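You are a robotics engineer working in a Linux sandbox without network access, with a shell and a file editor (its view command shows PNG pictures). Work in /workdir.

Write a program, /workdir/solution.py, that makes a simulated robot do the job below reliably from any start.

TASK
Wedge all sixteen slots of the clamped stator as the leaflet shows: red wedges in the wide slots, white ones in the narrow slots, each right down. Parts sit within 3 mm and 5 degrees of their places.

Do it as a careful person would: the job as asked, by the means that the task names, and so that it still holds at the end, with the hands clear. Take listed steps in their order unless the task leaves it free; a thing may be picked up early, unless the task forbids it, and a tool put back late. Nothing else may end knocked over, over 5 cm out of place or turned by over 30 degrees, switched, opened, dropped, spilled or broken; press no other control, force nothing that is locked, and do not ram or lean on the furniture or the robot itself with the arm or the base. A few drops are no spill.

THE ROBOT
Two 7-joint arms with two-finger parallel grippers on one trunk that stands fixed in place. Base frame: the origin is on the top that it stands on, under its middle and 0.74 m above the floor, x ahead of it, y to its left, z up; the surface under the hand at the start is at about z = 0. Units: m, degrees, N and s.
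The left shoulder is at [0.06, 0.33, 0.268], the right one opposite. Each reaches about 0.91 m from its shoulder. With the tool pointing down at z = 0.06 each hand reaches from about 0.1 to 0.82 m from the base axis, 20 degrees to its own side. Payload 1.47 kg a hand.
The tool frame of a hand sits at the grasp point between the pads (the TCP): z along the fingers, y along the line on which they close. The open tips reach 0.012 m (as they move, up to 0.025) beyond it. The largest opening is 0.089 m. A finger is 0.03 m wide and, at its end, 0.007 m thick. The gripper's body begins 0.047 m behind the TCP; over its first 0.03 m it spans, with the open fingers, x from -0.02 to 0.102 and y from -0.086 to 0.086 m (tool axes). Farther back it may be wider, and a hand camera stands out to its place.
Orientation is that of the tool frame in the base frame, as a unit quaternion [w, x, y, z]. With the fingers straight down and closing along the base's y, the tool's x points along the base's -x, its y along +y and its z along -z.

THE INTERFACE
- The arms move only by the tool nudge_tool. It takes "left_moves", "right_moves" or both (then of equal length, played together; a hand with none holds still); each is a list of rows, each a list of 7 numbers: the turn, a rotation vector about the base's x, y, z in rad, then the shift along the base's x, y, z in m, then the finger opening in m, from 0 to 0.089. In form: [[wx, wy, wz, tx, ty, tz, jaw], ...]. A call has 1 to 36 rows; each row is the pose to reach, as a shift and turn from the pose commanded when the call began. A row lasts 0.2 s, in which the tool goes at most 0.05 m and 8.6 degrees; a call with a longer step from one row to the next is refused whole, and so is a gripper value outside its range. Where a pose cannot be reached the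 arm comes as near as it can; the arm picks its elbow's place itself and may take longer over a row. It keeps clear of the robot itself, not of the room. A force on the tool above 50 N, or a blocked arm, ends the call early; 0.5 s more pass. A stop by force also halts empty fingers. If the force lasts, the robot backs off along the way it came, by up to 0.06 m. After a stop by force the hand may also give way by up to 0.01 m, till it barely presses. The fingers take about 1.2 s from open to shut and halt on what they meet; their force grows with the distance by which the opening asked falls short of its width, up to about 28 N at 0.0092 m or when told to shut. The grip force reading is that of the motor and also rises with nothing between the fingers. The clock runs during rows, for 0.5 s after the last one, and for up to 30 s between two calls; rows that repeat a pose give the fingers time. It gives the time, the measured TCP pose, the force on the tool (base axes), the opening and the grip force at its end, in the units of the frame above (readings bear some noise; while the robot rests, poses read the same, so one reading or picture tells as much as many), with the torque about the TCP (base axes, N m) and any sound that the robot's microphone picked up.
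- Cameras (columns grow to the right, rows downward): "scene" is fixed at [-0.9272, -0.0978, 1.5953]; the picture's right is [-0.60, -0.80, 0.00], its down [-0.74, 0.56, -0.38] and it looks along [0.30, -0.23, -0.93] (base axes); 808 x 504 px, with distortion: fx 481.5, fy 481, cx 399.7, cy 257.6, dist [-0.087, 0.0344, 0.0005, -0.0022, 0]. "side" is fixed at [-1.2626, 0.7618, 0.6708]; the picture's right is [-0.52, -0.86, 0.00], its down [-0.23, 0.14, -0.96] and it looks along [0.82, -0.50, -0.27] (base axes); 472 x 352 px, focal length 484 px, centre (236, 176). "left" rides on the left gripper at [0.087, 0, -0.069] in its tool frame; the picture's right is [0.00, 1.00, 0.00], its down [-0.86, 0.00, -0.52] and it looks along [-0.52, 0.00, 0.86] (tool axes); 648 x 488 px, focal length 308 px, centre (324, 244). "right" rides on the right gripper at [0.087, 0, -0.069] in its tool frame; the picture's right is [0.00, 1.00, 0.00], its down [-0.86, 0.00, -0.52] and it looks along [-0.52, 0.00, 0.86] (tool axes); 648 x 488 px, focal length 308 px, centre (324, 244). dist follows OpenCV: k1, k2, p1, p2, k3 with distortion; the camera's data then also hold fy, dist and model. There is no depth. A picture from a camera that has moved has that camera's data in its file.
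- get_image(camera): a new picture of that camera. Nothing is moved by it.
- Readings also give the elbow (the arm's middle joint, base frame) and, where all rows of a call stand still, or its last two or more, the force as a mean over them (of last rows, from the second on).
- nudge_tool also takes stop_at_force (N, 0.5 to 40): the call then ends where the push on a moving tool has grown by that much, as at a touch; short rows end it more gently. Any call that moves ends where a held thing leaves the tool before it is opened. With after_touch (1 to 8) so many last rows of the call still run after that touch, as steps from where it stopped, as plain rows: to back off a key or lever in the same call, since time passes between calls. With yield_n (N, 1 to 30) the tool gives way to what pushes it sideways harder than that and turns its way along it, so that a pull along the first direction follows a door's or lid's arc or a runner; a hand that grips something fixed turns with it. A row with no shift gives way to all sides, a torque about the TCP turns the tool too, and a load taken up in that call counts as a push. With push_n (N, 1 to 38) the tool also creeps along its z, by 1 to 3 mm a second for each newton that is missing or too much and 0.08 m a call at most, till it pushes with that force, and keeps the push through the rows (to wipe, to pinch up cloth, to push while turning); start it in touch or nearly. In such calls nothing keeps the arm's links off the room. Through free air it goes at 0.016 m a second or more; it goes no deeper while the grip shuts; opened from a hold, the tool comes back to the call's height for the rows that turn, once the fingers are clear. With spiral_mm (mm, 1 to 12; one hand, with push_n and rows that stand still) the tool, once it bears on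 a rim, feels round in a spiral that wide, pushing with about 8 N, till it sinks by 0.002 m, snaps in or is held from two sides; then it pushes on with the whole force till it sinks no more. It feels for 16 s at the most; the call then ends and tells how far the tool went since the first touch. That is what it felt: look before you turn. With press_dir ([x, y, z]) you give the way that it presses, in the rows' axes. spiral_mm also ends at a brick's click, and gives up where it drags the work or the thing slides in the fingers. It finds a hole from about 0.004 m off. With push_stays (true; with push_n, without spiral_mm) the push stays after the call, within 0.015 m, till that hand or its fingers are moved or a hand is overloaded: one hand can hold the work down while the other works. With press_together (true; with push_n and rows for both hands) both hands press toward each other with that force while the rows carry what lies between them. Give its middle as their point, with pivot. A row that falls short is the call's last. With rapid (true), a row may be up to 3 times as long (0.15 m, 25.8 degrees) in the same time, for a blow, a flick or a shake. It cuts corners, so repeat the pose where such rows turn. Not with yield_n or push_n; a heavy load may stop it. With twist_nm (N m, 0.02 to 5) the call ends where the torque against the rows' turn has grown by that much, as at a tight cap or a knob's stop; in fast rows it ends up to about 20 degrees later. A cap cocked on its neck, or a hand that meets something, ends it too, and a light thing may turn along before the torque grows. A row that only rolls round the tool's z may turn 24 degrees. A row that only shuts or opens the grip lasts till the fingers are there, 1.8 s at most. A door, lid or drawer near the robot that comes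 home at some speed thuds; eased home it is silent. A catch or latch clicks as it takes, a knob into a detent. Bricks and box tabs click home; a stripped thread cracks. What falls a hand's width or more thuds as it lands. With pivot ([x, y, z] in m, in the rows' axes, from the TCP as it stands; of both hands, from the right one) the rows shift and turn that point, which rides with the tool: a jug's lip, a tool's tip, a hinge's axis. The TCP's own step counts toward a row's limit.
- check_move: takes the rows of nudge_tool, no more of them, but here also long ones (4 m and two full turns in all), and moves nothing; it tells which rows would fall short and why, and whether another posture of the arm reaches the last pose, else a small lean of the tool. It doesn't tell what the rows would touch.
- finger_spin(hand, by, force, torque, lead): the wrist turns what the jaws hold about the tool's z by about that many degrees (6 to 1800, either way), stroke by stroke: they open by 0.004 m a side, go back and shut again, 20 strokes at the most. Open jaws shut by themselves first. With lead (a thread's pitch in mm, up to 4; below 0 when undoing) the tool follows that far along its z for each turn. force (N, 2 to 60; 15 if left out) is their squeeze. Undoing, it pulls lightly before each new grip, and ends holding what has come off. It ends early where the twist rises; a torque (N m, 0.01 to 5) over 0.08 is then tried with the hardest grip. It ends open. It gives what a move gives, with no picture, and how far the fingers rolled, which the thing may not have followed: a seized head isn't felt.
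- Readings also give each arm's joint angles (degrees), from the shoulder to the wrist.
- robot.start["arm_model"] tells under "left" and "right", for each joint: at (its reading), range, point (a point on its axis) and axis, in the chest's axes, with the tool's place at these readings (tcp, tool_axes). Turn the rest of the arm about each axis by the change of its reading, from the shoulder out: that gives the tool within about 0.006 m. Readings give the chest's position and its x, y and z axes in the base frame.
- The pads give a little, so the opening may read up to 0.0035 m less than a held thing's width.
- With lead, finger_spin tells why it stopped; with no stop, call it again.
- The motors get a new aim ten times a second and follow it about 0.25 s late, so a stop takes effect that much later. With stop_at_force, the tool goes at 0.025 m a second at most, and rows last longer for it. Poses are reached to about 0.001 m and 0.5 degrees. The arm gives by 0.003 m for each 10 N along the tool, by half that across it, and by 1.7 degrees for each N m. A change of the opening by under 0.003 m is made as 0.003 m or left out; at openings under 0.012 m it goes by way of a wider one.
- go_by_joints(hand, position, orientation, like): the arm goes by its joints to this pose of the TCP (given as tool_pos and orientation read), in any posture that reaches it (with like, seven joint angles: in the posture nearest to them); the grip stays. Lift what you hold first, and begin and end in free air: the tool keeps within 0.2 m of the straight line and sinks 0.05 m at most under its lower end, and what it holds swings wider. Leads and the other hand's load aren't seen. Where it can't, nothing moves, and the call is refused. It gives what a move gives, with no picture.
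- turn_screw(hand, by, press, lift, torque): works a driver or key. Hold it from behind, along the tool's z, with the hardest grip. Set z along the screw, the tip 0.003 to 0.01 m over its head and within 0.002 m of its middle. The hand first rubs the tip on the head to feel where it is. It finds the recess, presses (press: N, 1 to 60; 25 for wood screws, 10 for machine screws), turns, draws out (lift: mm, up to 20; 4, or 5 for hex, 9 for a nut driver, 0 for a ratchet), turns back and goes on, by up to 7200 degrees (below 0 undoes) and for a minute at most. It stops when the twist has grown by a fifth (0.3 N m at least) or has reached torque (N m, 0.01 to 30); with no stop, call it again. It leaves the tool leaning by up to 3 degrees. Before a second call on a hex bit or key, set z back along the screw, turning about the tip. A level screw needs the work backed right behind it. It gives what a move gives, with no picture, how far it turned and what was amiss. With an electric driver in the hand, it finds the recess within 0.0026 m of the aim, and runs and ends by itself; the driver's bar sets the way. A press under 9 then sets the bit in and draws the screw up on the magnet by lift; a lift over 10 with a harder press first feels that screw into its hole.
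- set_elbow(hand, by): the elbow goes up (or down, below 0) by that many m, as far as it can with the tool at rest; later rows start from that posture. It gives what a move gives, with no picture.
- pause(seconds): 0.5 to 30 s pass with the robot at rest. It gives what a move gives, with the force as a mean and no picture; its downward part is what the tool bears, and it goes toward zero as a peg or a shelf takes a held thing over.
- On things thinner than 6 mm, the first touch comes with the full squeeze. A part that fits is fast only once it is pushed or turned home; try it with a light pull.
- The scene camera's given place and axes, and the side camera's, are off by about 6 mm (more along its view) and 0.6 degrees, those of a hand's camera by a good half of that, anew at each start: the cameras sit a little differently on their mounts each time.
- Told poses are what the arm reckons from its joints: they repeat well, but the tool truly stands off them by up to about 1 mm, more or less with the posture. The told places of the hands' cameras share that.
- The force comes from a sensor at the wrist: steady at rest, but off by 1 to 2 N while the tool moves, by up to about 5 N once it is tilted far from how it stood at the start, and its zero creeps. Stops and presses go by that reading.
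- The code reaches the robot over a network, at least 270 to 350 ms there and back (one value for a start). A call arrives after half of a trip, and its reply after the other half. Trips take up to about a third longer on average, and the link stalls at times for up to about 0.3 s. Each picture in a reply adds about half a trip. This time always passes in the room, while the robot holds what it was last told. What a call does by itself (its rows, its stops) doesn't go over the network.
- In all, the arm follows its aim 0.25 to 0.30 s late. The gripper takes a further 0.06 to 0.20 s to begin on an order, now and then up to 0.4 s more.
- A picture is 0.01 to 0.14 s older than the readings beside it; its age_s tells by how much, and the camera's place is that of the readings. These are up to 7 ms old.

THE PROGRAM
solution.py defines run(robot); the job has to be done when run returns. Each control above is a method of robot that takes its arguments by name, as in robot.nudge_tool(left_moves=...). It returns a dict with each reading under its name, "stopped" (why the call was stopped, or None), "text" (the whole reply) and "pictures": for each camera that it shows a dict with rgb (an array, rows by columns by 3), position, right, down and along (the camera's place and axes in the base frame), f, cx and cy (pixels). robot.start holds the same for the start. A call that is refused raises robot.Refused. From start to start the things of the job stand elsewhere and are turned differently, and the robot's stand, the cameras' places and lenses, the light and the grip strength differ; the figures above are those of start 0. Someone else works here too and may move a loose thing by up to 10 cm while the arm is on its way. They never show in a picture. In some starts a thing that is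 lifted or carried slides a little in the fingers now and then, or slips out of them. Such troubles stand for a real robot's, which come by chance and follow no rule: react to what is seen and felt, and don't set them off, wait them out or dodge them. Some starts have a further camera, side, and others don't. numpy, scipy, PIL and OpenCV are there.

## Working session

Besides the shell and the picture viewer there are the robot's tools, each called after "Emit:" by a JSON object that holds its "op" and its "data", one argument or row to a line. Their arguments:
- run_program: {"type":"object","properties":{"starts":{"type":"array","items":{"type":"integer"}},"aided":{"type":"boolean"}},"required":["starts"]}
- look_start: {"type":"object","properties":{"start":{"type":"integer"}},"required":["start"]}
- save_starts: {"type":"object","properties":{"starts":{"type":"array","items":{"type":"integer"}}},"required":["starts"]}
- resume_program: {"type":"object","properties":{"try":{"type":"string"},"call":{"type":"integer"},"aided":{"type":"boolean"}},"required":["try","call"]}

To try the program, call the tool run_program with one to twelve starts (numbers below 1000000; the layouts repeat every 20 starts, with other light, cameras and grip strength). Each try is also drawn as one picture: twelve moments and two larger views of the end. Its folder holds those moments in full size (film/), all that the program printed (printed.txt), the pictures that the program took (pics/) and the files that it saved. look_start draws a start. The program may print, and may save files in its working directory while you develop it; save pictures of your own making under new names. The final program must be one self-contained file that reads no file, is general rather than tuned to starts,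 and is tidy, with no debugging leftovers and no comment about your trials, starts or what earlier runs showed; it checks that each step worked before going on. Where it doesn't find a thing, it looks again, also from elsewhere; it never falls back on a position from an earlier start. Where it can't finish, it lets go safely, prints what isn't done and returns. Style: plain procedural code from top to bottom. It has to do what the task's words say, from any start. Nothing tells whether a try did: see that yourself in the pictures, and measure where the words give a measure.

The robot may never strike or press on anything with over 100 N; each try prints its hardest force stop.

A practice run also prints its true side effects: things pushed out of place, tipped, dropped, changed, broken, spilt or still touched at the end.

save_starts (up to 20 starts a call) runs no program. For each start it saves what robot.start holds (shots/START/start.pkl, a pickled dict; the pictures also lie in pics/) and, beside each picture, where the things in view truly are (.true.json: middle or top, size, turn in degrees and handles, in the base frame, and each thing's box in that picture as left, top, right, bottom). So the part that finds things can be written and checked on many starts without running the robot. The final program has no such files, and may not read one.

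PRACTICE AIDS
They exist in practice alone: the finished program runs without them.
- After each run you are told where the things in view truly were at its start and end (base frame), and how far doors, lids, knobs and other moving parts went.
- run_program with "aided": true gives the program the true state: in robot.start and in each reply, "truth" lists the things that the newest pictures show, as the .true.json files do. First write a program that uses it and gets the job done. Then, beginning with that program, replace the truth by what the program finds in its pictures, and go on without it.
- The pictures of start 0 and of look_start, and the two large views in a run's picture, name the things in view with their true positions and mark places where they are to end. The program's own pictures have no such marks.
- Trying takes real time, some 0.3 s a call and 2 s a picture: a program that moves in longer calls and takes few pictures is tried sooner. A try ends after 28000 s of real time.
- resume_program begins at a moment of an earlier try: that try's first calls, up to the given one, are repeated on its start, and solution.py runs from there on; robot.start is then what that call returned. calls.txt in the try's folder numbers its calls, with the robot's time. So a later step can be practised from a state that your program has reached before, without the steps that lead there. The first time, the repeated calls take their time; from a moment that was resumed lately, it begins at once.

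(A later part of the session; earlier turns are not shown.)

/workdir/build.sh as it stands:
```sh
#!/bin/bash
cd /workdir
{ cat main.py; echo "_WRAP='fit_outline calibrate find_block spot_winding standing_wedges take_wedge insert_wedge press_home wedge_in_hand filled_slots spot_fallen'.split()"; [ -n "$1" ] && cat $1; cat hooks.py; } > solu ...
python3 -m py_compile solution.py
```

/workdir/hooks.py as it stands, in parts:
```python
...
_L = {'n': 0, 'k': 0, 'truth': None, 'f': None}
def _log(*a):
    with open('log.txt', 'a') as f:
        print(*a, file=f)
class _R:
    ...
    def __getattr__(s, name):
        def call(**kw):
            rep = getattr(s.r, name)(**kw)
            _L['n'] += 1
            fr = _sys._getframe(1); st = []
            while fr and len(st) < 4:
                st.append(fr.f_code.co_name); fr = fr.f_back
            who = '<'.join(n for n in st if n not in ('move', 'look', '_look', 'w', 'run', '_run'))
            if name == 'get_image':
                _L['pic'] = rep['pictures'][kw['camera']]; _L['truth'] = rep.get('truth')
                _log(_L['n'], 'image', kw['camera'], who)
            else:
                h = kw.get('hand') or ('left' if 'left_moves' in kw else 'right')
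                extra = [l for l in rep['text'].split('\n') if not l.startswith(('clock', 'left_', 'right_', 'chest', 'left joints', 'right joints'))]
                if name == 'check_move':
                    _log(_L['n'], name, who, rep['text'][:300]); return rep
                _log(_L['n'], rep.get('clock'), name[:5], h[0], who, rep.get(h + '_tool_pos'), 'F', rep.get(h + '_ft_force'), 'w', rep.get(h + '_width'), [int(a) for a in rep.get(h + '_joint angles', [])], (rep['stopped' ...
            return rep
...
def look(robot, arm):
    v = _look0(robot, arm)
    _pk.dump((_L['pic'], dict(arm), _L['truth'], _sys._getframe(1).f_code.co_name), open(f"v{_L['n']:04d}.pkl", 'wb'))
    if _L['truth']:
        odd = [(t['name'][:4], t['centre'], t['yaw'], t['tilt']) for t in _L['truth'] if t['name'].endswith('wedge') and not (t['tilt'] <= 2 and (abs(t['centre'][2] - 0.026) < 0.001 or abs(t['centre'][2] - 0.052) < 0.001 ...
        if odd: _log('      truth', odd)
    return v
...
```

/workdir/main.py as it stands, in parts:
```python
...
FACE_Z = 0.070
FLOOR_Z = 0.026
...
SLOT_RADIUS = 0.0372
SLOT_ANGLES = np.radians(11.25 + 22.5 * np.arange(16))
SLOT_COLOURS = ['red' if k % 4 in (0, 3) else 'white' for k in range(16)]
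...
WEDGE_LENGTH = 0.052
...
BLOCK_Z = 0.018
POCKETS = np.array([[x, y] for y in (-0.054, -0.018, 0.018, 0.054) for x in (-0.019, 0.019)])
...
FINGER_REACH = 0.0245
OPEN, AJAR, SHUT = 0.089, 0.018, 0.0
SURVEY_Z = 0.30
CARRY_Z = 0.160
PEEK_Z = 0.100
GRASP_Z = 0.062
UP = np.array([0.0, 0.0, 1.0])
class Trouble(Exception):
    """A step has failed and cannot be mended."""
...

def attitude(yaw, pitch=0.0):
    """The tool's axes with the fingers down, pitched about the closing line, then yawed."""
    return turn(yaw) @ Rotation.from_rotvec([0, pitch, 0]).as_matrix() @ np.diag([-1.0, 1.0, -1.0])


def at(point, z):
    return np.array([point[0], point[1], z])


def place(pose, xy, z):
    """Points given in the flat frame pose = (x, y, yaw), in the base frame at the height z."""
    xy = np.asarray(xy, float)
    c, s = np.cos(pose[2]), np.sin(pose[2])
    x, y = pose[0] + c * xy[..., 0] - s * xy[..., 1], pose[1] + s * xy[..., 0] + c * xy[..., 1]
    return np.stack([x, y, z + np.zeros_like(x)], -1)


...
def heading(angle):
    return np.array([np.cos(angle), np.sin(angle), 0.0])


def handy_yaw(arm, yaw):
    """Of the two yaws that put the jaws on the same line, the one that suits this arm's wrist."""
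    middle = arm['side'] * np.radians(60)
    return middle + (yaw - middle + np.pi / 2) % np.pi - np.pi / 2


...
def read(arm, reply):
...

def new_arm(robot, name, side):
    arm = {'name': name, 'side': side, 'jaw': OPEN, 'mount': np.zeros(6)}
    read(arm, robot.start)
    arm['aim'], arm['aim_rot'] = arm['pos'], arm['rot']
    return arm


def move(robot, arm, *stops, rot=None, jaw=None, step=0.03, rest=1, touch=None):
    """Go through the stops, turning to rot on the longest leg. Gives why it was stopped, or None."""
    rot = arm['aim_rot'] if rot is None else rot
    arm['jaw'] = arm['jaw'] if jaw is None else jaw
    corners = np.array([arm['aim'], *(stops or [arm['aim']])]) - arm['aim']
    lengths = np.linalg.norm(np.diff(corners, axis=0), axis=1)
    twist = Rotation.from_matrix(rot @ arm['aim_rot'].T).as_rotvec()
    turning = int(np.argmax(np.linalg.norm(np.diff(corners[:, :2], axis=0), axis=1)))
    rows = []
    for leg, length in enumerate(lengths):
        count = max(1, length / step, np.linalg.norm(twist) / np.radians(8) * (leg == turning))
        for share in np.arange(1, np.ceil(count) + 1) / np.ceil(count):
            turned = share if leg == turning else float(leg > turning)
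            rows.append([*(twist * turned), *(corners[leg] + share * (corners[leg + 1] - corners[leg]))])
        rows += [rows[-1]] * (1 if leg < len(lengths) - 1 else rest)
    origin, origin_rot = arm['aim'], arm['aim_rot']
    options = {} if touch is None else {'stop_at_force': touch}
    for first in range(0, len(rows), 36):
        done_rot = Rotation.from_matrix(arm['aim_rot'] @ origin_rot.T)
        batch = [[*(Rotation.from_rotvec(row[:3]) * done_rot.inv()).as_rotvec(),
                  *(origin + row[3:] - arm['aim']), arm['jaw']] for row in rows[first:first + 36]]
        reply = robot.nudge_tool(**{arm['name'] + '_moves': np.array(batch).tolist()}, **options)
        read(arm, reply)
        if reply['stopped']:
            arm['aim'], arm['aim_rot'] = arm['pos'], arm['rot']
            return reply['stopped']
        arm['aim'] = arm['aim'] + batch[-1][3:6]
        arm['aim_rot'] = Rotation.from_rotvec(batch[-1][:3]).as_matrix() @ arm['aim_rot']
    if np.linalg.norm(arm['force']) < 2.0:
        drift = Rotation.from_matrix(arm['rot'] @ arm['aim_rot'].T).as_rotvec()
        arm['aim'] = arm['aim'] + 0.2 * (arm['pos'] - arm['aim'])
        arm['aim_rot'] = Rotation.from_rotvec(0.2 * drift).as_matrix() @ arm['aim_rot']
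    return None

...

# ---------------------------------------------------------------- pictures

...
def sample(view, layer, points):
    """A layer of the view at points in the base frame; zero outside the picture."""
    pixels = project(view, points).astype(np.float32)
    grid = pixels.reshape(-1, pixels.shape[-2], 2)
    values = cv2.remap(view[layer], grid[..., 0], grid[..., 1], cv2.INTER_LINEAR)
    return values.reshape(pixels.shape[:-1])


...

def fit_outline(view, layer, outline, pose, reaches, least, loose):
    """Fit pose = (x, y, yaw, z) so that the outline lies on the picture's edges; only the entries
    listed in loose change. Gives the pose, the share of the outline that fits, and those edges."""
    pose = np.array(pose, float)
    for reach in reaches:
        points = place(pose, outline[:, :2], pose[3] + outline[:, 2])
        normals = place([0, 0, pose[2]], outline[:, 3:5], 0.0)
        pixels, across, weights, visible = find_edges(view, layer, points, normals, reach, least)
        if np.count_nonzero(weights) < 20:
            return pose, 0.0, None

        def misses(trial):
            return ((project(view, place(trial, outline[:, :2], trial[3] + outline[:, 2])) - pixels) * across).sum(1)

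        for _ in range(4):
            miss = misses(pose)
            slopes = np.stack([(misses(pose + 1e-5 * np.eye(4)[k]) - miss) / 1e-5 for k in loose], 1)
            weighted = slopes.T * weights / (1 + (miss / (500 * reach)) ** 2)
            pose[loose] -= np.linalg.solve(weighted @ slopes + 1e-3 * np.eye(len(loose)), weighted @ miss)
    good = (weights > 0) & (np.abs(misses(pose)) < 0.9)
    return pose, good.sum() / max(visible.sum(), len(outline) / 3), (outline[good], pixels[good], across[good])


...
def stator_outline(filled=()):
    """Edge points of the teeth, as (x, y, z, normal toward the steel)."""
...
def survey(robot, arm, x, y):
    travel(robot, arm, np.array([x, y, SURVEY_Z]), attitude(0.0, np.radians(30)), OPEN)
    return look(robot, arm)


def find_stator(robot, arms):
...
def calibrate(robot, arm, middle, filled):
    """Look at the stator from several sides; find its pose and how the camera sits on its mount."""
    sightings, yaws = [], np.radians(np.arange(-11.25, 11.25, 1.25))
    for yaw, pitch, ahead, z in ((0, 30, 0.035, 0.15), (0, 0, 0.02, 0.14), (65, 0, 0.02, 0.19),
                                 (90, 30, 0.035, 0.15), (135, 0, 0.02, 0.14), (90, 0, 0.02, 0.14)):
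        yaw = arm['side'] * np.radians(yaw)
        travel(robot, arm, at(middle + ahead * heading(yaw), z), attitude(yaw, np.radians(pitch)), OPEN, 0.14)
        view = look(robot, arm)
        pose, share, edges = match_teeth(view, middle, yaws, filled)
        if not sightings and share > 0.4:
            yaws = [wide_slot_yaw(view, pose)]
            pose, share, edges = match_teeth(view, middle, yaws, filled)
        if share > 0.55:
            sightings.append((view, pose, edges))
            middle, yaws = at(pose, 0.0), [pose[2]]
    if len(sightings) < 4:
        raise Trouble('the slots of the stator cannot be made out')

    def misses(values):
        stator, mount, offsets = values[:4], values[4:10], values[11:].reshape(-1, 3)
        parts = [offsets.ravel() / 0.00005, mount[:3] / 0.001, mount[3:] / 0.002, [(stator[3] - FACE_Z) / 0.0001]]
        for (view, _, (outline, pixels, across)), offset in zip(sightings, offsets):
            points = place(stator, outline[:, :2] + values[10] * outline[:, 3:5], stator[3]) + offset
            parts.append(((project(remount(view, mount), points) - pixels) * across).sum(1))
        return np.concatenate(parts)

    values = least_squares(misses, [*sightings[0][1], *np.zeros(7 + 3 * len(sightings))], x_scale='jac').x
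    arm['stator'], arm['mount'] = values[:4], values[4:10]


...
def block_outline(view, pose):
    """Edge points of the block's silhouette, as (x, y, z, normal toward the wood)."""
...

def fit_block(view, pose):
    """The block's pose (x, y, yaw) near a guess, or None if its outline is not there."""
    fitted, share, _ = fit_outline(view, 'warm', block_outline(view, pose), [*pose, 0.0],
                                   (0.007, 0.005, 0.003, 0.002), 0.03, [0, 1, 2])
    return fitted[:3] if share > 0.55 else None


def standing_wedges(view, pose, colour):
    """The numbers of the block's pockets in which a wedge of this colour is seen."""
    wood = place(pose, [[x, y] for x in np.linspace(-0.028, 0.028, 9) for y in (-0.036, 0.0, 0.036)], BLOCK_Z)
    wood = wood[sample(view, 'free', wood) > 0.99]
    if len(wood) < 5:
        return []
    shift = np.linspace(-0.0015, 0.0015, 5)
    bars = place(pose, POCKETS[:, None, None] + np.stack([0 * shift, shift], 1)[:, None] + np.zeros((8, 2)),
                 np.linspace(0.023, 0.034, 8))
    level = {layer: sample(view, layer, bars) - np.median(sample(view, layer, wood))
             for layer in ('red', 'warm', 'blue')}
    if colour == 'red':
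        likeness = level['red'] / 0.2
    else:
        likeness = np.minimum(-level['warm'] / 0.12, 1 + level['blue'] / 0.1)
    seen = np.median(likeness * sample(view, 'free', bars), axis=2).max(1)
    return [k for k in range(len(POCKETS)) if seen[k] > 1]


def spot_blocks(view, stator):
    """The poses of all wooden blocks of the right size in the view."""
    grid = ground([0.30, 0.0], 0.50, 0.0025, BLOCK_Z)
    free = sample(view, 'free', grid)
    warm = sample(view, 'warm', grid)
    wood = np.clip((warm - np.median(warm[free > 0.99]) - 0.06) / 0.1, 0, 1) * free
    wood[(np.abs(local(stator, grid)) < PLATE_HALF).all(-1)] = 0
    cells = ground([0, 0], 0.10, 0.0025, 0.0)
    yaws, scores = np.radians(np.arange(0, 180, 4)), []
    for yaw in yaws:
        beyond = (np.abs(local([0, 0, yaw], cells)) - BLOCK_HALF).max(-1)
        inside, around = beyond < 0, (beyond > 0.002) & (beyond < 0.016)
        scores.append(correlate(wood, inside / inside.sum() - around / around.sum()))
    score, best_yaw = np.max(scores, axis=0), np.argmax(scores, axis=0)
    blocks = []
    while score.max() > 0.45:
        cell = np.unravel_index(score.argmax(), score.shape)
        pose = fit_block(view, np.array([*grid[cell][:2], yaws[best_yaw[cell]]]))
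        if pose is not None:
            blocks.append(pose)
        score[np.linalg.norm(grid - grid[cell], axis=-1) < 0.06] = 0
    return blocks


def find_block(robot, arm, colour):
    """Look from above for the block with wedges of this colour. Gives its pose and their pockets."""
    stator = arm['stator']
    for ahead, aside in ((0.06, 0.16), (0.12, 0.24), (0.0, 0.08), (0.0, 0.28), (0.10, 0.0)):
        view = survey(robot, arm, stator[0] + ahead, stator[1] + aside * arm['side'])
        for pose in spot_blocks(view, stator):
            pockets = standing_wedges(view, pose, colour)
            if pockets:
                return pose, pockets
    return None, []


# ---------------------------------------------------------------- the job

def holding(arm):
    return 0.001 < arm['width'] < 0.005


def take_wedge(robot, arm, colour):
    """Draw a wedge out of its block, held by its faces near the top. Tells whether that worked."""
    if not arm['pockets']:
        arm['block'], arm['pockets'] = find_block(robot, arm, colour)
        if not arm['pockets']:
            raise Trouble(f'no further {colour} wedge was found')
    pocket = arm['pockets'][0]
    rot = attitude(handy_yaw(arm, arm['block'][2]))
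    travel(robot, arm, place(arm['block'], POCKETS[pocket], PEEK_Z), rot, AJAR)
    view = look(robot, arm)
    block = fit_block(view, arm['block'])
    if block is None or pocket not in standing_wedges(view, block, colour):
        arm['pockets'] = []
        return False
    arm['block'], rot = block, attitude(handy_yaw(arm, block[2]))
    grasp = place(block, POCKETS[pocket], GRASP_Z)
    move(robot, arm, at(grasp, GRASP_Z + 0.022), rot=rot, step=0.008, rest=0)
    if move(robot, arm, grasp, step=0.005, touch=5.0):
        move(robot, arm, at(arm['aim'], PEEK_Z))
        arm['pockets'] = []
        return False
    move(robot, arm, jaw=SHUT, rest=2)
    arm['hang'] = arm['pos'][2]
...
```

View /workdir/view/a.png

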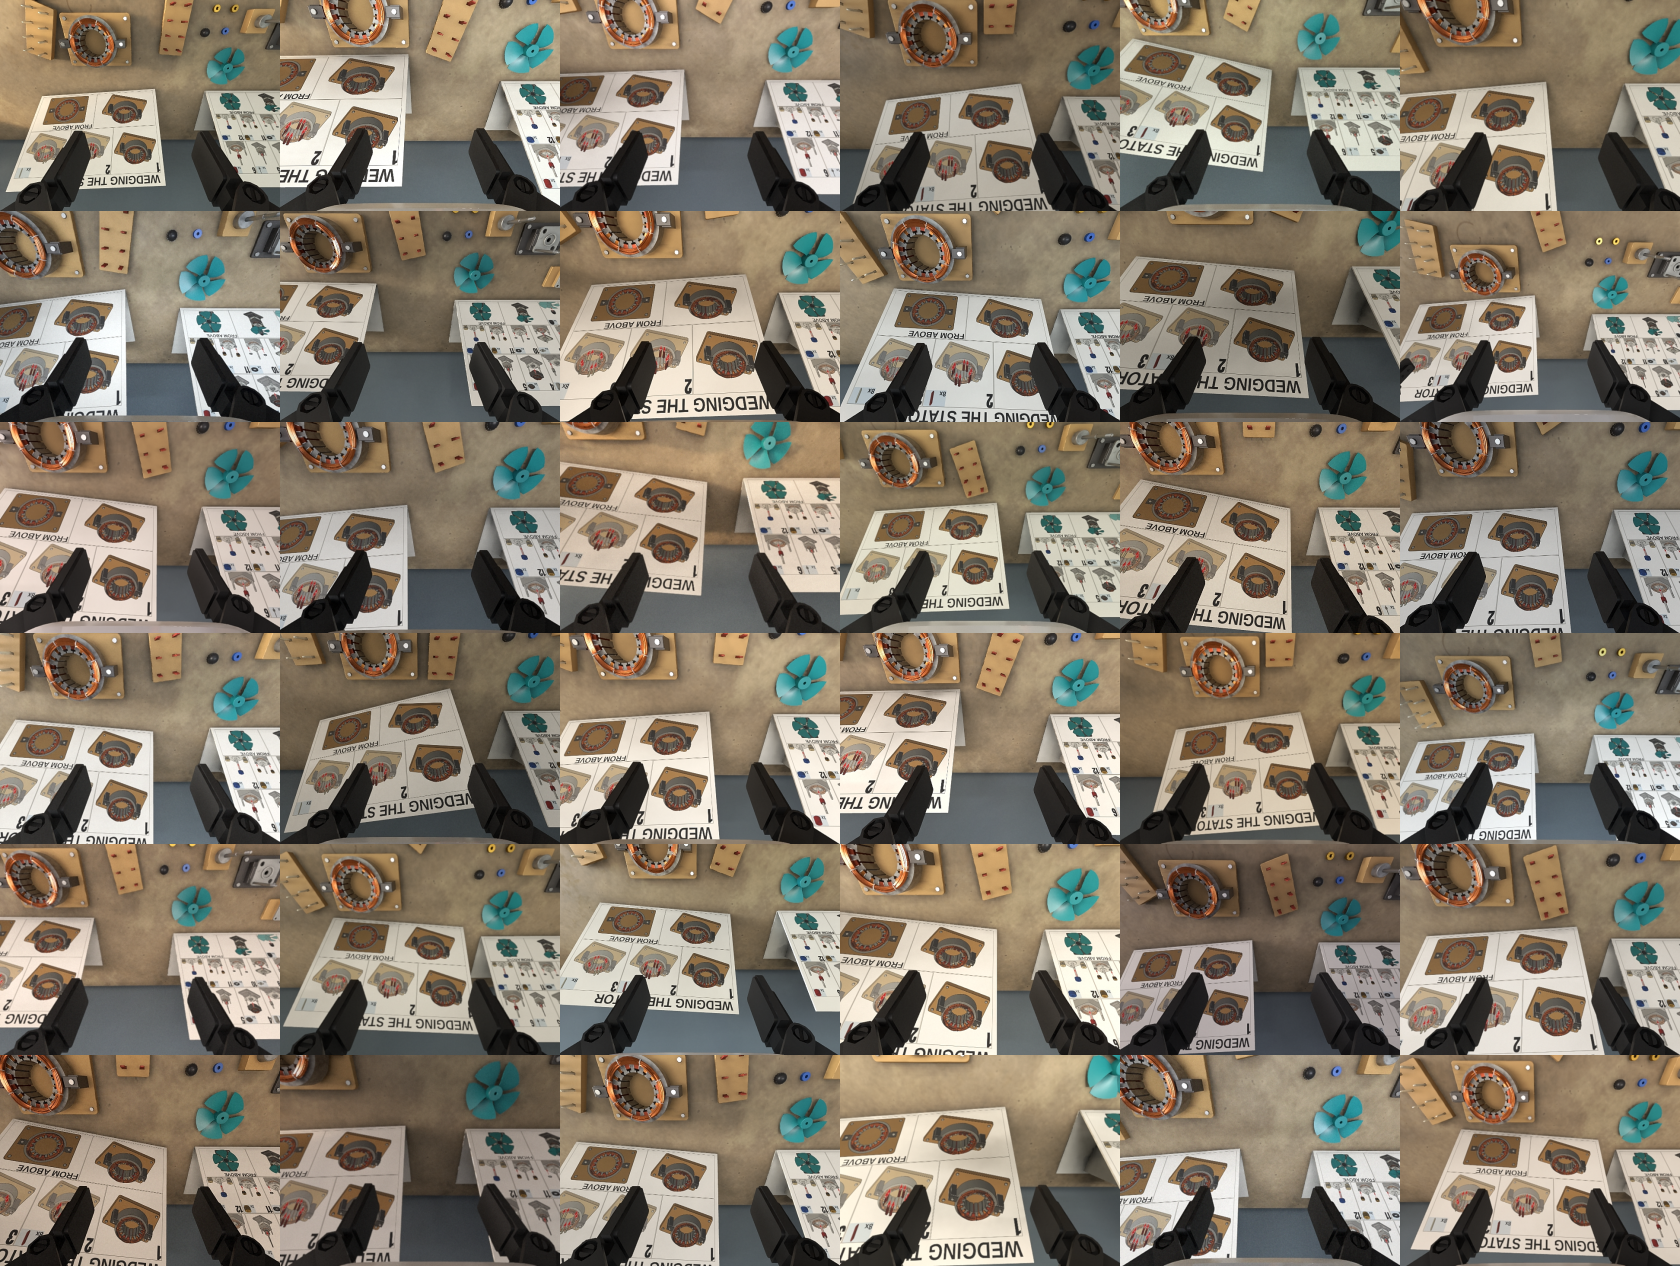

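```bash
cd /workdir && cp main.py main_v1.py && python3 - <<'E'
import re
s=open('main.py').read()
def cut(s,a,b,new):
    i=s.index(a); j=s.index(b,i) if b else len(s)
    return s[:i]+new+s[j:]
s=cut(s,'def attitude(','def at(','''def attitude(angles):
    """The tool's axes: fingers down, then rolled, pitched about the closing line and yawed."""
    return Rotation.from_euler('ZYX', angles).as_matrix() @ np.diag([-1.0, 1.0, -1.0])


def angles_of(rot, yaw):
    """The yaw, pitch and roll of the tool's axes, with the yaw within half a turn of a given one."""
    angles = Rotation.from_matrix(rot @ np.diag([-1.0, 1.0, -1.0])).as_euler('ZYX')
    angles[0] = yaw + (angles[0] - yaw + np.pi) % (2 * np.pi) - np.pi
    return angles


''')
s=cut(s,'def new_arm(','# ---------------------------------------------------------------- pictures','''def new_arm(robot, name, side):
    arm = {'name': name, 'side': side, 'jaw': OPEN, 'mount': np.zeros(6), 'stator': None,
           'shoulder': np.array(robot.start['arm_model'][name]['point'][0]) * [1, 1, 0]}
    read(arm, robot.start)
    arm['aim'], arm['angles'] = arm['pos'], angles_of(arm['rot'], 0.0)
    return arm


def move(robot, arm, *stops, angles=None, step=0.03, rest=1, touch=None):
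    """Go through the stops, which are points or jaw openings, and turn to the angles on the longest
    level leg. Gives why the hand was stopped, or None."""
    points = [arm['aim']] + [stop for stop in stops if np.ndim(stop)]
    level = np.linalg.norm(np.diff(points, axis=0)[:, :2], axis=1)
    state, rows, leg = np.array([*arm['aim'], *arm['angles'], arm['jaw']]), [], 0
    for stop in stops:
        goal = state.copy()
        if np.ndim(stop):
            goal[:3] = stop
            if angles is not None and leg == np.argmax(level):
                goal[3:6] = angles
            leg += 1
        else:
            goal[6] = stop
        change = goal - state
        count = np.ceil(max(1, np.linalg.norm(change[:3]) / step, np.linalg.norm(change[3:6]) / np.radians(7.5)))
        rows += [state + change * k / count for k in np.arange(1, count + 1)] + [goal]
        state = goal
    rows += [state] * (rest - 1)
    options = {} if touch is None else {'stop_at_force': touch}
    while rows:
        batch = [row for row in rows[:36]]
        turned = [k for k, row in enumerate(batch) if np.abs(row[3:6] - arm['angles']).sum() > 2.9]
        batch = batch[:turned[0]] if turned else batch
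        back = attitude(arm['angles']).T
        moves = [[*Rotation.from_matrix(attitude(row[3:6]) @ back).as_rotvec(), *(row[:3] - arm['aim']), row[6]]
                 for row in batch]
        reply = robot.nudge_tool(**{arm['name'] + '_moves': np.array(moves).tolist()}, **options)
        read(arm, reply)
        arm['aim'], arm['angles'], arm['jaw'] = batch[-1][:3], batch[-1][3:6], batch[-1][6]
        if reply['stopped'] or np.linalg.norm(arm['pos'] - arm['aim']) > 0.008:
            arm['aim'], arm['angles'] = arm['pos'], angles_of(arm['rot'], arm['angles'][0])
            return reply['stopped'] or 'out of reach'
        rows = rows[len(batch):]
    if np.linalg.norm(arm['force']) < 2.0:
        arm['aim'] = arm['aim'] + 0.2 * (arm['pos'] - arm['aim'])
        arm['angles'] = arm['angles'] + 0.2 * (angles_of(arm['rot'], arm['angles'][0]) - arm['angles'])
    return None


def travel(robot, arm, goal, angles, jaw=None, clear=CARRY_Z):
    """Rise to a clear height, go across and come down on the goal."""
    height = max(clear, goal[2])
    stops = [at(arm['aim'], height)] if arm['aim'][2] < height - 0.002 else []
    stops += [jaw] if jaw not in (None, arm['jaw']) else []
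    stops += [at(goal, height)] + ([goal] if goal[2] < height - 0.002 else [])
    return move(robot, arm, *stops, angles=angles, step=0.04, rest=2)


def park(robot, arm):
    """Take the hand up and out to its own side."""
    outward = arm['side'] * np.radians(60)
    travel(robot, arm, at(arm['shoulder'] + 0.33 * heading(outward), PARK_Z), (1.5 * outward, 0, 0))


''')
s=s.replace("SURVEY_Z = 0.30\n","PARK_Z = 0.36\nSURVEY_Z = 0.30\n")
s=s.replace("attitude(0.0, np.radians(30)), OPEN)","(0, np.radians(30), 0), OPEN)")
s=s.replace("attitude(yaw, np.radians(pitch)), OPEN, 0.14)","(yaw, np.radians(pitch), 0), OPEN, 0.14)")
s=cut(s,'def fit_block(','def spot_blocks(','''def fit_block(view, pose):
    """The block's pose (x, y, yaw) near a guess, or None if its outline is not there."""
    fitted, share, _ = fit_outline(view, 'warm', block_outline(view, pose), [*pose, 0.0],
                                   (0.007, 0.005, 0.003, 0.002), 0.03, [0, 1, 2], 2.0)
    return fitted[:3] if share > 0.55 else None


def standing_wedges(view, pose, colour):
    """For each pocket of the block, how plainly a wedge of this colour is seen in it (plain above 1)."""
    wood = place(pose, [[x, y] for x in np.linspace(-0.028, 0.028, 9) for y in (-0.036, 0.0, 0.036)], BLOCK_Z)
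    wood = wood[sample(view, 'free', wood) > 0.99]
    if len(wood) < 5:
        return np.zeros(len(POCKETS))
    shift = np.linspace(-0.0015, 0.0015, 5)
    bars = place(pose, POCKETS[:, None, None] + np.stack([0 * shift, shift], 1)[:, None] + np.zeros((8, 2)),
                 np.linspace(0.023, 0.034, 8))
    level = {layer: sample(view, layer, bars) - np.median(sample(view, layer, wood))
             for layer in ('red', 'warm', 'blue')}
    if colour == 'red':
        likeness = level['red'] / 0.2
    else:
        likeness = np.minimum(-level['warm'] / 0.12, 4 + level['blue'] / 0.1)
    return np.median(likeness * sample(view, 'free', bars), axis=2).max(1)


''')
s=s.replace("def fit_outline(view, layer, outline, pose, reaches, least, loose):","def fit_outline(view, layer, outline, pose, reaches, least, loose, within=0.9):").replace("np.abs(misses(pose)) < 0.9)","np.abs(misses(pose)) < within)")
s=s.replace("while score.max() > 0.45:","while score.max() > 0.5:")
s=cut(s,'def find_block(',None,'''def find_block(robot, arm, colour):
    """Look from above for the block with wedges of this colour. Gives its pose."""
    stator = arm['stator']
    for ahead, aside in ((0.04, 0.18), (0.12, 0.24), (0.0, 0.10), (0.0, 0.26), (0.10, 0.0)):
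        view = survey(robot, arm, stator[0] + ahead, stator[1] - aside * arm['side'])
        for pose in spot_blocks(view, stator):
            if standing_wedges(view, pose, colour).max() > 1 and (pose[1] - stator[1]) * arm['side'] < 0:
                return pose
    raise Trouble(f'the block with the {colour} wedges was not found')


# ---------------------------------------------------------------- the job

def holding(arm):
    return 0.001 < arm['width'] < 0.005


def grasp_yaw(arm, point, yaw):
    """A yaw along this line that keeps the hand's camera off the other arm's base."""
    yaw = handy_yaw(arm, yaw)
    other = arm['shoulder'] * [1, -1, 1]
    if np.linalg.norm((point - 0.09 * heading(yaw) - other)[:2]) > 0.14:
        return yaw
    bearing = np.arctan2(*(point - arm['shoulder'])[1::-1])
    return bearing + arm['side'] * ((arm['side'] * (yaw + np.pi - bearing)) % (2 * np.pi))


def take_wedge(robot, arm, colour):
    """Draw a wedge out of its block, held by its faces near the top. Tells whether that worked."""
    if arm['block'] is None:
        arm['block'] = find_block(robot, arm, colour)
    if not arm['pockets']:
        raise Trouble(f'no further {colour} wedge was found')
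    pocket = arm['pockets'][0]
    peek = place(arm['block'], POCKETS[pocket], PEEK_Z)
    yaw = grasp_yaw(arm, peek, arm['block'][2])
    travel(robot, arm, peek, (yaw, 0, 0), AJAR)
    view = look(robot, arm)
    block = fit_block(view, arm['block'])
    if block is None:
        arm['block'] = None
        return False
    standing_wedges(view, block, colour)
    yaw, arm['block'] = yaw + block[2] - arm['block'][2], block
    grasp = place(block, POCKETS[pocket], GRASP_Z)
    if move(robot, arm, at(grasp, GRASP_Z + 0.022), grasp, angles=(yaw, 0, 0), step=0.005, touch=5.0):
        move(robot, arm, at(arm['aim'], PEEK_Z))
        arm['block'] = None
        return False
    arm['hang'] = arm['pos'][2]
    arm['pockets'].remove(pocket)
    move(robot, arm, SHUT, at(grasp, GRASP_Z + 0.03), step=0.008)
    return holding(arm)


def slot_pose(arm, stator, slot):
    """Where the slot's mouth is, the way outward there, and the tool's angles for it."""
    angle = stator[2] + SLOT_ANGLES[slot]
    mouth = at(stator, stator[3]) + SLOT_RADIUS * heading(angle)
    return mouth, heading(angle), (handy_yaw(arm, angle + np.pi / 2), 0, 0)


def insert_wedge(robot, arm, slot, filled):
    """Lead the held wedge into the slot and let it slide down. Tells whether it went in."""
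    mouth, out, angles = slot_pose(arm, arm['stator'], slot)
    touching = mouth[2] + arm['hang']
    travel(robot, arm, at(mouth, touching + 0.010), angles)
    view = look(robot, arm)
    if not holding(arm):
        return False
    stator, share, _ = fit_outline(view, 'grey', stator_outline(filled), arm['stator'],
                                   (0.0014, 0.001, 0.0008), 0.15, [0, 1])
    if share > 0.3:
        mouth, out, angles = slot_pose(arm, stator, slot)
    for radial, sideways in ((0, 0), (0, 2), (0, -2), (-1, 0), (1, 0), (0, 4), (0, -4)):
        aim = mouth + 0.001 * (radial * out + sideways * np.cross(UP, out))
        move(robot, arm, at(aim, touching + 0.005), at(aim, touching - 0.020), step=0.003, touch=5.0)
        if not holding(arm):
            return False
        if arm['pos'][2] < touching - 0.012:
            move(robot, arm, 0.013, at(arm['aim'], touching + 0.004), step=0.008)
            return True
        look(robot, arm)
        move(robot, arm, at(arm['aim'], touching + 0.005))
    raise Trouble(f'the wedge does not go into slot {slot}')


def press_home(robot, arm, slot):
    """Feel with the shut fingertips that the wedge is right down, and push it if it is not."""
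    mouth, out, _ = slot_pose(arm, arm['stator'], slot)
    home = mouth[2] - FACE_Z + FLOOR_Z + WEDGE_LENGTH + FINGER_REACH
    above = mouth - 0.0045 * out
    move(robot, arm, SHUT, at(above, arm['aim'][2]), at(above, home - 0.004), step=0.005, touch=5.0)
    if arm['pos'][2] > home + 0.0015:
        move(robot, arm, at(above, home - 0.004), step=0.004, touch=15.0)
    return arm['pos'][2] < home + 0.0015


def wedge_slots(robot, arm, colour, filled):
    arm['block'], arm['pockets'] = None, list(range(8))
    for slot in range(16):
        if SLOT_COLOURS[slot] != colour:
            continue
        for _ in range(6):
            if take_wedge(robot, arm, colour) and insert_wedge(robot, arm, slot, filled):
                if not press_home(robot, arm, slot):
                    raise Trouble(f'the wedge in slot {slot} does not go right down')
                filled.add(slot)
                break


def run(robot):
    arms = [new_arm(robot, 'right', -1), new_arm(robot, 'left', 1)]
    filled = set()
    middle = find_stator(robot, arms)
    park(robot, arms[1])
    for arm, colour in zip(arms, ('red', 'white')):
        try:
            calibrate(robot, arm, middle, filled)
            wedge_slots(robot, arm, colour, filled)
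        except Trouble as trouble:
            print('Not done:', trouble)
        travel(robot, arm, at(middle + 0.035 * heading(0), 0.16), (0, np.radians(30), 0), OPEN)
        look(robot, arm)
        park(robot, arm)
    print('Slots wedged:', len(filled), 'of 16')
''')
open('main.py','w').write(s)
h=open('hooks.py').read()
h=h.replace("_log(_L['n'], rep.get('clock')","_L['truth'] = rep.get('truth') or _L['truth']\n                _log(_L['n'], rep.get('clock')")
open('hooks.py','w').write(h)
E
./build.sh
```

```text
(no output)
```

Emit:
{"op": "run_program", "data": {
  "starts": [11,4,1],
  "aided": true
}}

```text
start 11: the program ran to its end; ended at 790 s after 274 calls; force stops 0; side effects: none; picture: runs/010_start11/film.png
truly, at the start (base frame, m): wide wedge middle [0.139, 0.24, 0.026], turned -71.0 degrees; wide wedge middle [0.151, 0.204, 0.026], turned -71.0 degrees; narrow wedge middle [0.222, -0.081, 0.026], turned -101.0 degrees; narrow wedge middle [0.215, -0.118, 0.026], turned -101.0 degrees; wide wedge middle [0.173, 0.251, 0.026], turned -71.0 degrees; wide wedge middle [0.185, 0.215, 0.026], turned -71.0 degrees; narrow wedge middle [0.258, -0.088, 0.026], turned -101.0 degrees; narrow wedge middle [0.25, -0.125, 0.026], turned -101.0 degrees; wide wedge middle [0.207, 0.263, 0.026], turned -71.0 degrees; wide wedge middle [0.219, 0.227, 0.026], turned -71.0 degrees; narrow wedge middle [0.293, -0.095, 0.026], turned -101.0 degrees; narrow wedge middle [0.286, -0.132, 0.026], turned -101.0 degrees; wide wedge middle [0.241, 0.275, 0.026], turned -71.0 degrees; wide wedge middle [0.254, 0.239, 0.026], turned -71.0 degrees; narrow wedge middle [0.328, -0.102, 0.026], turned -101.0 degrees; narrow wedge middle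 [0.321, -0.139, 0.026], turned -101.0 degrees
truly, at the end (base frame, m): wide wedge middle [0.139, 0.24, 0.026], turned -71.0 degrees; wide wedge middle [0.318, 0.024, 0.052], turned 169.0 degrees; narrow wedge middle [0.356, 0.039, 0.052], turned -124.0 degrees; narrow wedge middle [0.346, 0.029, 0.052], turned -146.0 degrees; wide wedge middle [0.288, 0.053, 0.052], turned 101.0 degrees; wide wedge middle [0.288, 0.067, 0.052], turned 77.0 degrees; narrow wedge middle [0.304, 0.029, 0.052], turned -34.0 degrees; narrow wedge middle [0.294, 0.039, 0.052], turned -56.0 degrees; wide wedge middle [0.318, 0.097, 0.052], turned -168.0 degrees; wide wedge middle [0.332, 0.097, 0.052], turned 168.0 degrees; narrow wedge middle [0.294, 0.081, 0.052], turned -124.0 degrees; narrow wedge middle [0.304, 0.091, 0.052], turned -146.0 degrees; wide wedge middle [0.241, 0.275, 0.026], turned -74.0 degrees; wide wedge middle [0.361, 0.067, 0.052], turned -79.0 degrees; narrow wedge middle [0.346, 0.091, 0.052], turned -34.0 degrees; narrow wedge middle [0.356, 0.081, 0.052], turned -56.0 degrees
Slots wedged: 14 of 16

start 4: the program ran to its end; ended at 635 s after 239 calls; force stops 0; side effects: none; picture: runs/010_start4/film.png
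truly, at the start (base frame, m): wide wedge middle [0.169, 0.303, 0.026], turned -117.0 degrees; wide wedge middle [0.151, 0.269, 0.026], turned -117.0 degrees; wide wedge middle [0.201, 0.287, 0.026], turned -117.0 degrees; wide wedge middle [0.183, 0.253, 0.026], turned -117.0 degrees; wide wedge middle [0.233, 0.27, 0.026], turned -117.0 degrees; wide wedge middle [0.215, 0.236, 0.026], turned -117.0 degrees; wide wedge middle [0.265, 0.254, 0.026], turned -117.0 degrees; wide wedge middle [0.247, 0.22, 0.026], turned -117.0 degrees; stator leaflet middle [0.444, 0.109, 0.133], turned -103.0 degrees; narrow wedge block middle [0.18, -0.142, 0.009], turned -117.0 degrees; wide wedge block middle [0.208, 0.262, 0.009], turned -117.0 degrees; spinner nut middle [0.202, 0.372, 0.012], turned -90.0 degrees; fan impeller middle [0.302, 0.465, 0.011], turned -90.0 degrees; drive collar middle [0.198, 0.43, 0.005], turned -90.0 degrees; small thumb nut middle [0.145, 0.387, 0.007], turned -90.0 degrees; motor rotor middle [0.175, 0.505, 0.065], turned -90.0 degrees
truly, at the end (base frame, m): wide wedge middle [0.169, 0.303, 0.026], turned -117.0 degrees; wide wedge middle [0.151, 0.269, 0.026], turned -117.0 degrees; narrow wedge middle [0.256, 0.039, 0.052], turned -123.0 degrees; narrow wedge middle [0.246, 0.029, 0.052], turned 34.0 degrees; wide wedge middle [0.218, 0.024, 0.052], turned -11.0 degrees; wide wedge middle [0.189, 0.053, 0.052], turned -79.0 degrees; narrow wedge middle [0.204, 0.029, 0.052], turned -34.0 degrees; narrow wedge middle [0.194, 0.039, 0.052], turned 124.0 degrees; wide wedge middle [0.188, 0.067, 0.052], turned -101.0 degrees; wide wedge middle [0.218, 0.097, 0.052], turned 11.0 degrees; narrow wedge middle [0.194, 0.081, 0.052], turned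 -123.0 degrees; narrow wedge middle [0.204, 0.091, 0.052], turned 32.0 degrees; wide wedge middle [0.232, 0.097, 0.052], turned -9.0 degrees; wide wedge middle [0.262, 0.068, 0.052], turned -78.0 degrees; narrow wedge middle [0.246, 0.091, 0.052], turned -33.0 degrees; narrow wedge middle [0.256, 0.081, 0.052], turned 124.0 degrees
Slots wedged: 14 of 16

start 1: the program ran to its end; ended at 565 s after 191 calls; force stops 0; side effects: none; picture: runs/010_start1/film.png
truly, at the start (base frame, m): wide wedge middle [0.257, 0.187, 0.026], turned -109.0 degrees; wide wedge middle [0.245, 0.151, 0.026], turned -109.0 degrees; wide wedge middle [0.291, 0.176, 0.026], turned -109.0 degrees; wide wedge middle [0.279, 0.14, 0.026], turned -109.0 degrees; narrow wedge middle [0.214, -0.206, 0.026], turned -127.0 degrees; wide wedge middle [0.325, 0.164, 0.026], turned -109.0 degrees; wide wedge middle [0.313, 0.128, 0.026], turned -109.0 degrees; narrow wedge middle [0.243, -0.228, 0.026], turned -127.0 degrees; narrow wedge middle [0.22, -0.258, 0.026], turned -127.0 degrees; wide wedge middle [0.36, 0.153, 0.026], turned -109.0 degrees; wide wedge middle [0.347, 0.117, 0.026], turned -109.0 degrees; narrow wedge middle [0.272, -0.249, 0.026], turned -127.0 degrees; narrow wedge middle [0.249, -0.28, 0.026], turned -127.0 degrees; stator leaflet middle [0.462, -0.157, 0.133], turned -89.0 degrees; wide wedge block middle [0.302, 0.152, 0.009], turned -109.0 degrees; narrow wedge block middle [0.217, -0.232, 0.009], turned -127.0 degrees
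truly, at the end (base frame, m): wide wedge middle [0.312, -0.047, 0.052], turned -101.0 degrees; wide wedge middle [0.282, -0.077, 0.052], turned 11.0 degrees; narrow wedge middle [0.306, -0.061, 0.052], turned 57.0 degrees; narrow wedge middle [0.296, -0.071, 0.052], turned 33.0 degrees; wide wedge middle [0.268, -0.076, 0.052], turned -11.0 degrees; wide wedge middle [0.239, -0.047, 0.052], turned -79.0 degrees; narrow wedge middle [0.254, -0.071, 0.052], turned 146.0 degrees; narrow wedge middle [0.244, -0.061, 0.052], turned 123.0 degrees; wide wedge middle [0.239, -0.033, 0.052], turned -101.0 degrees; wide wedge middle [0.268, -0.003, 0.052], turned 13.0 degrees; narrow wedge middle [0.244, -0.019, 0.052], turned 56.0 degrees; narrow wedge middle [0.254, -0.009, 0.052], turned 34.0 degrees; wide wedge middle [0.283, -0.003, 0.052], turned -11.0 degrees; wide wedge middle [0.312, -0.032, 0.052], turned -79.0 degrees; narrow wedge middle [0.296, -0.009, 0.052], turned -33.0 degrees; narrow wedge middle [0.306, -0.019, 0.052], turned 124.0 degrees
Slots wedged: 16 of 16
```

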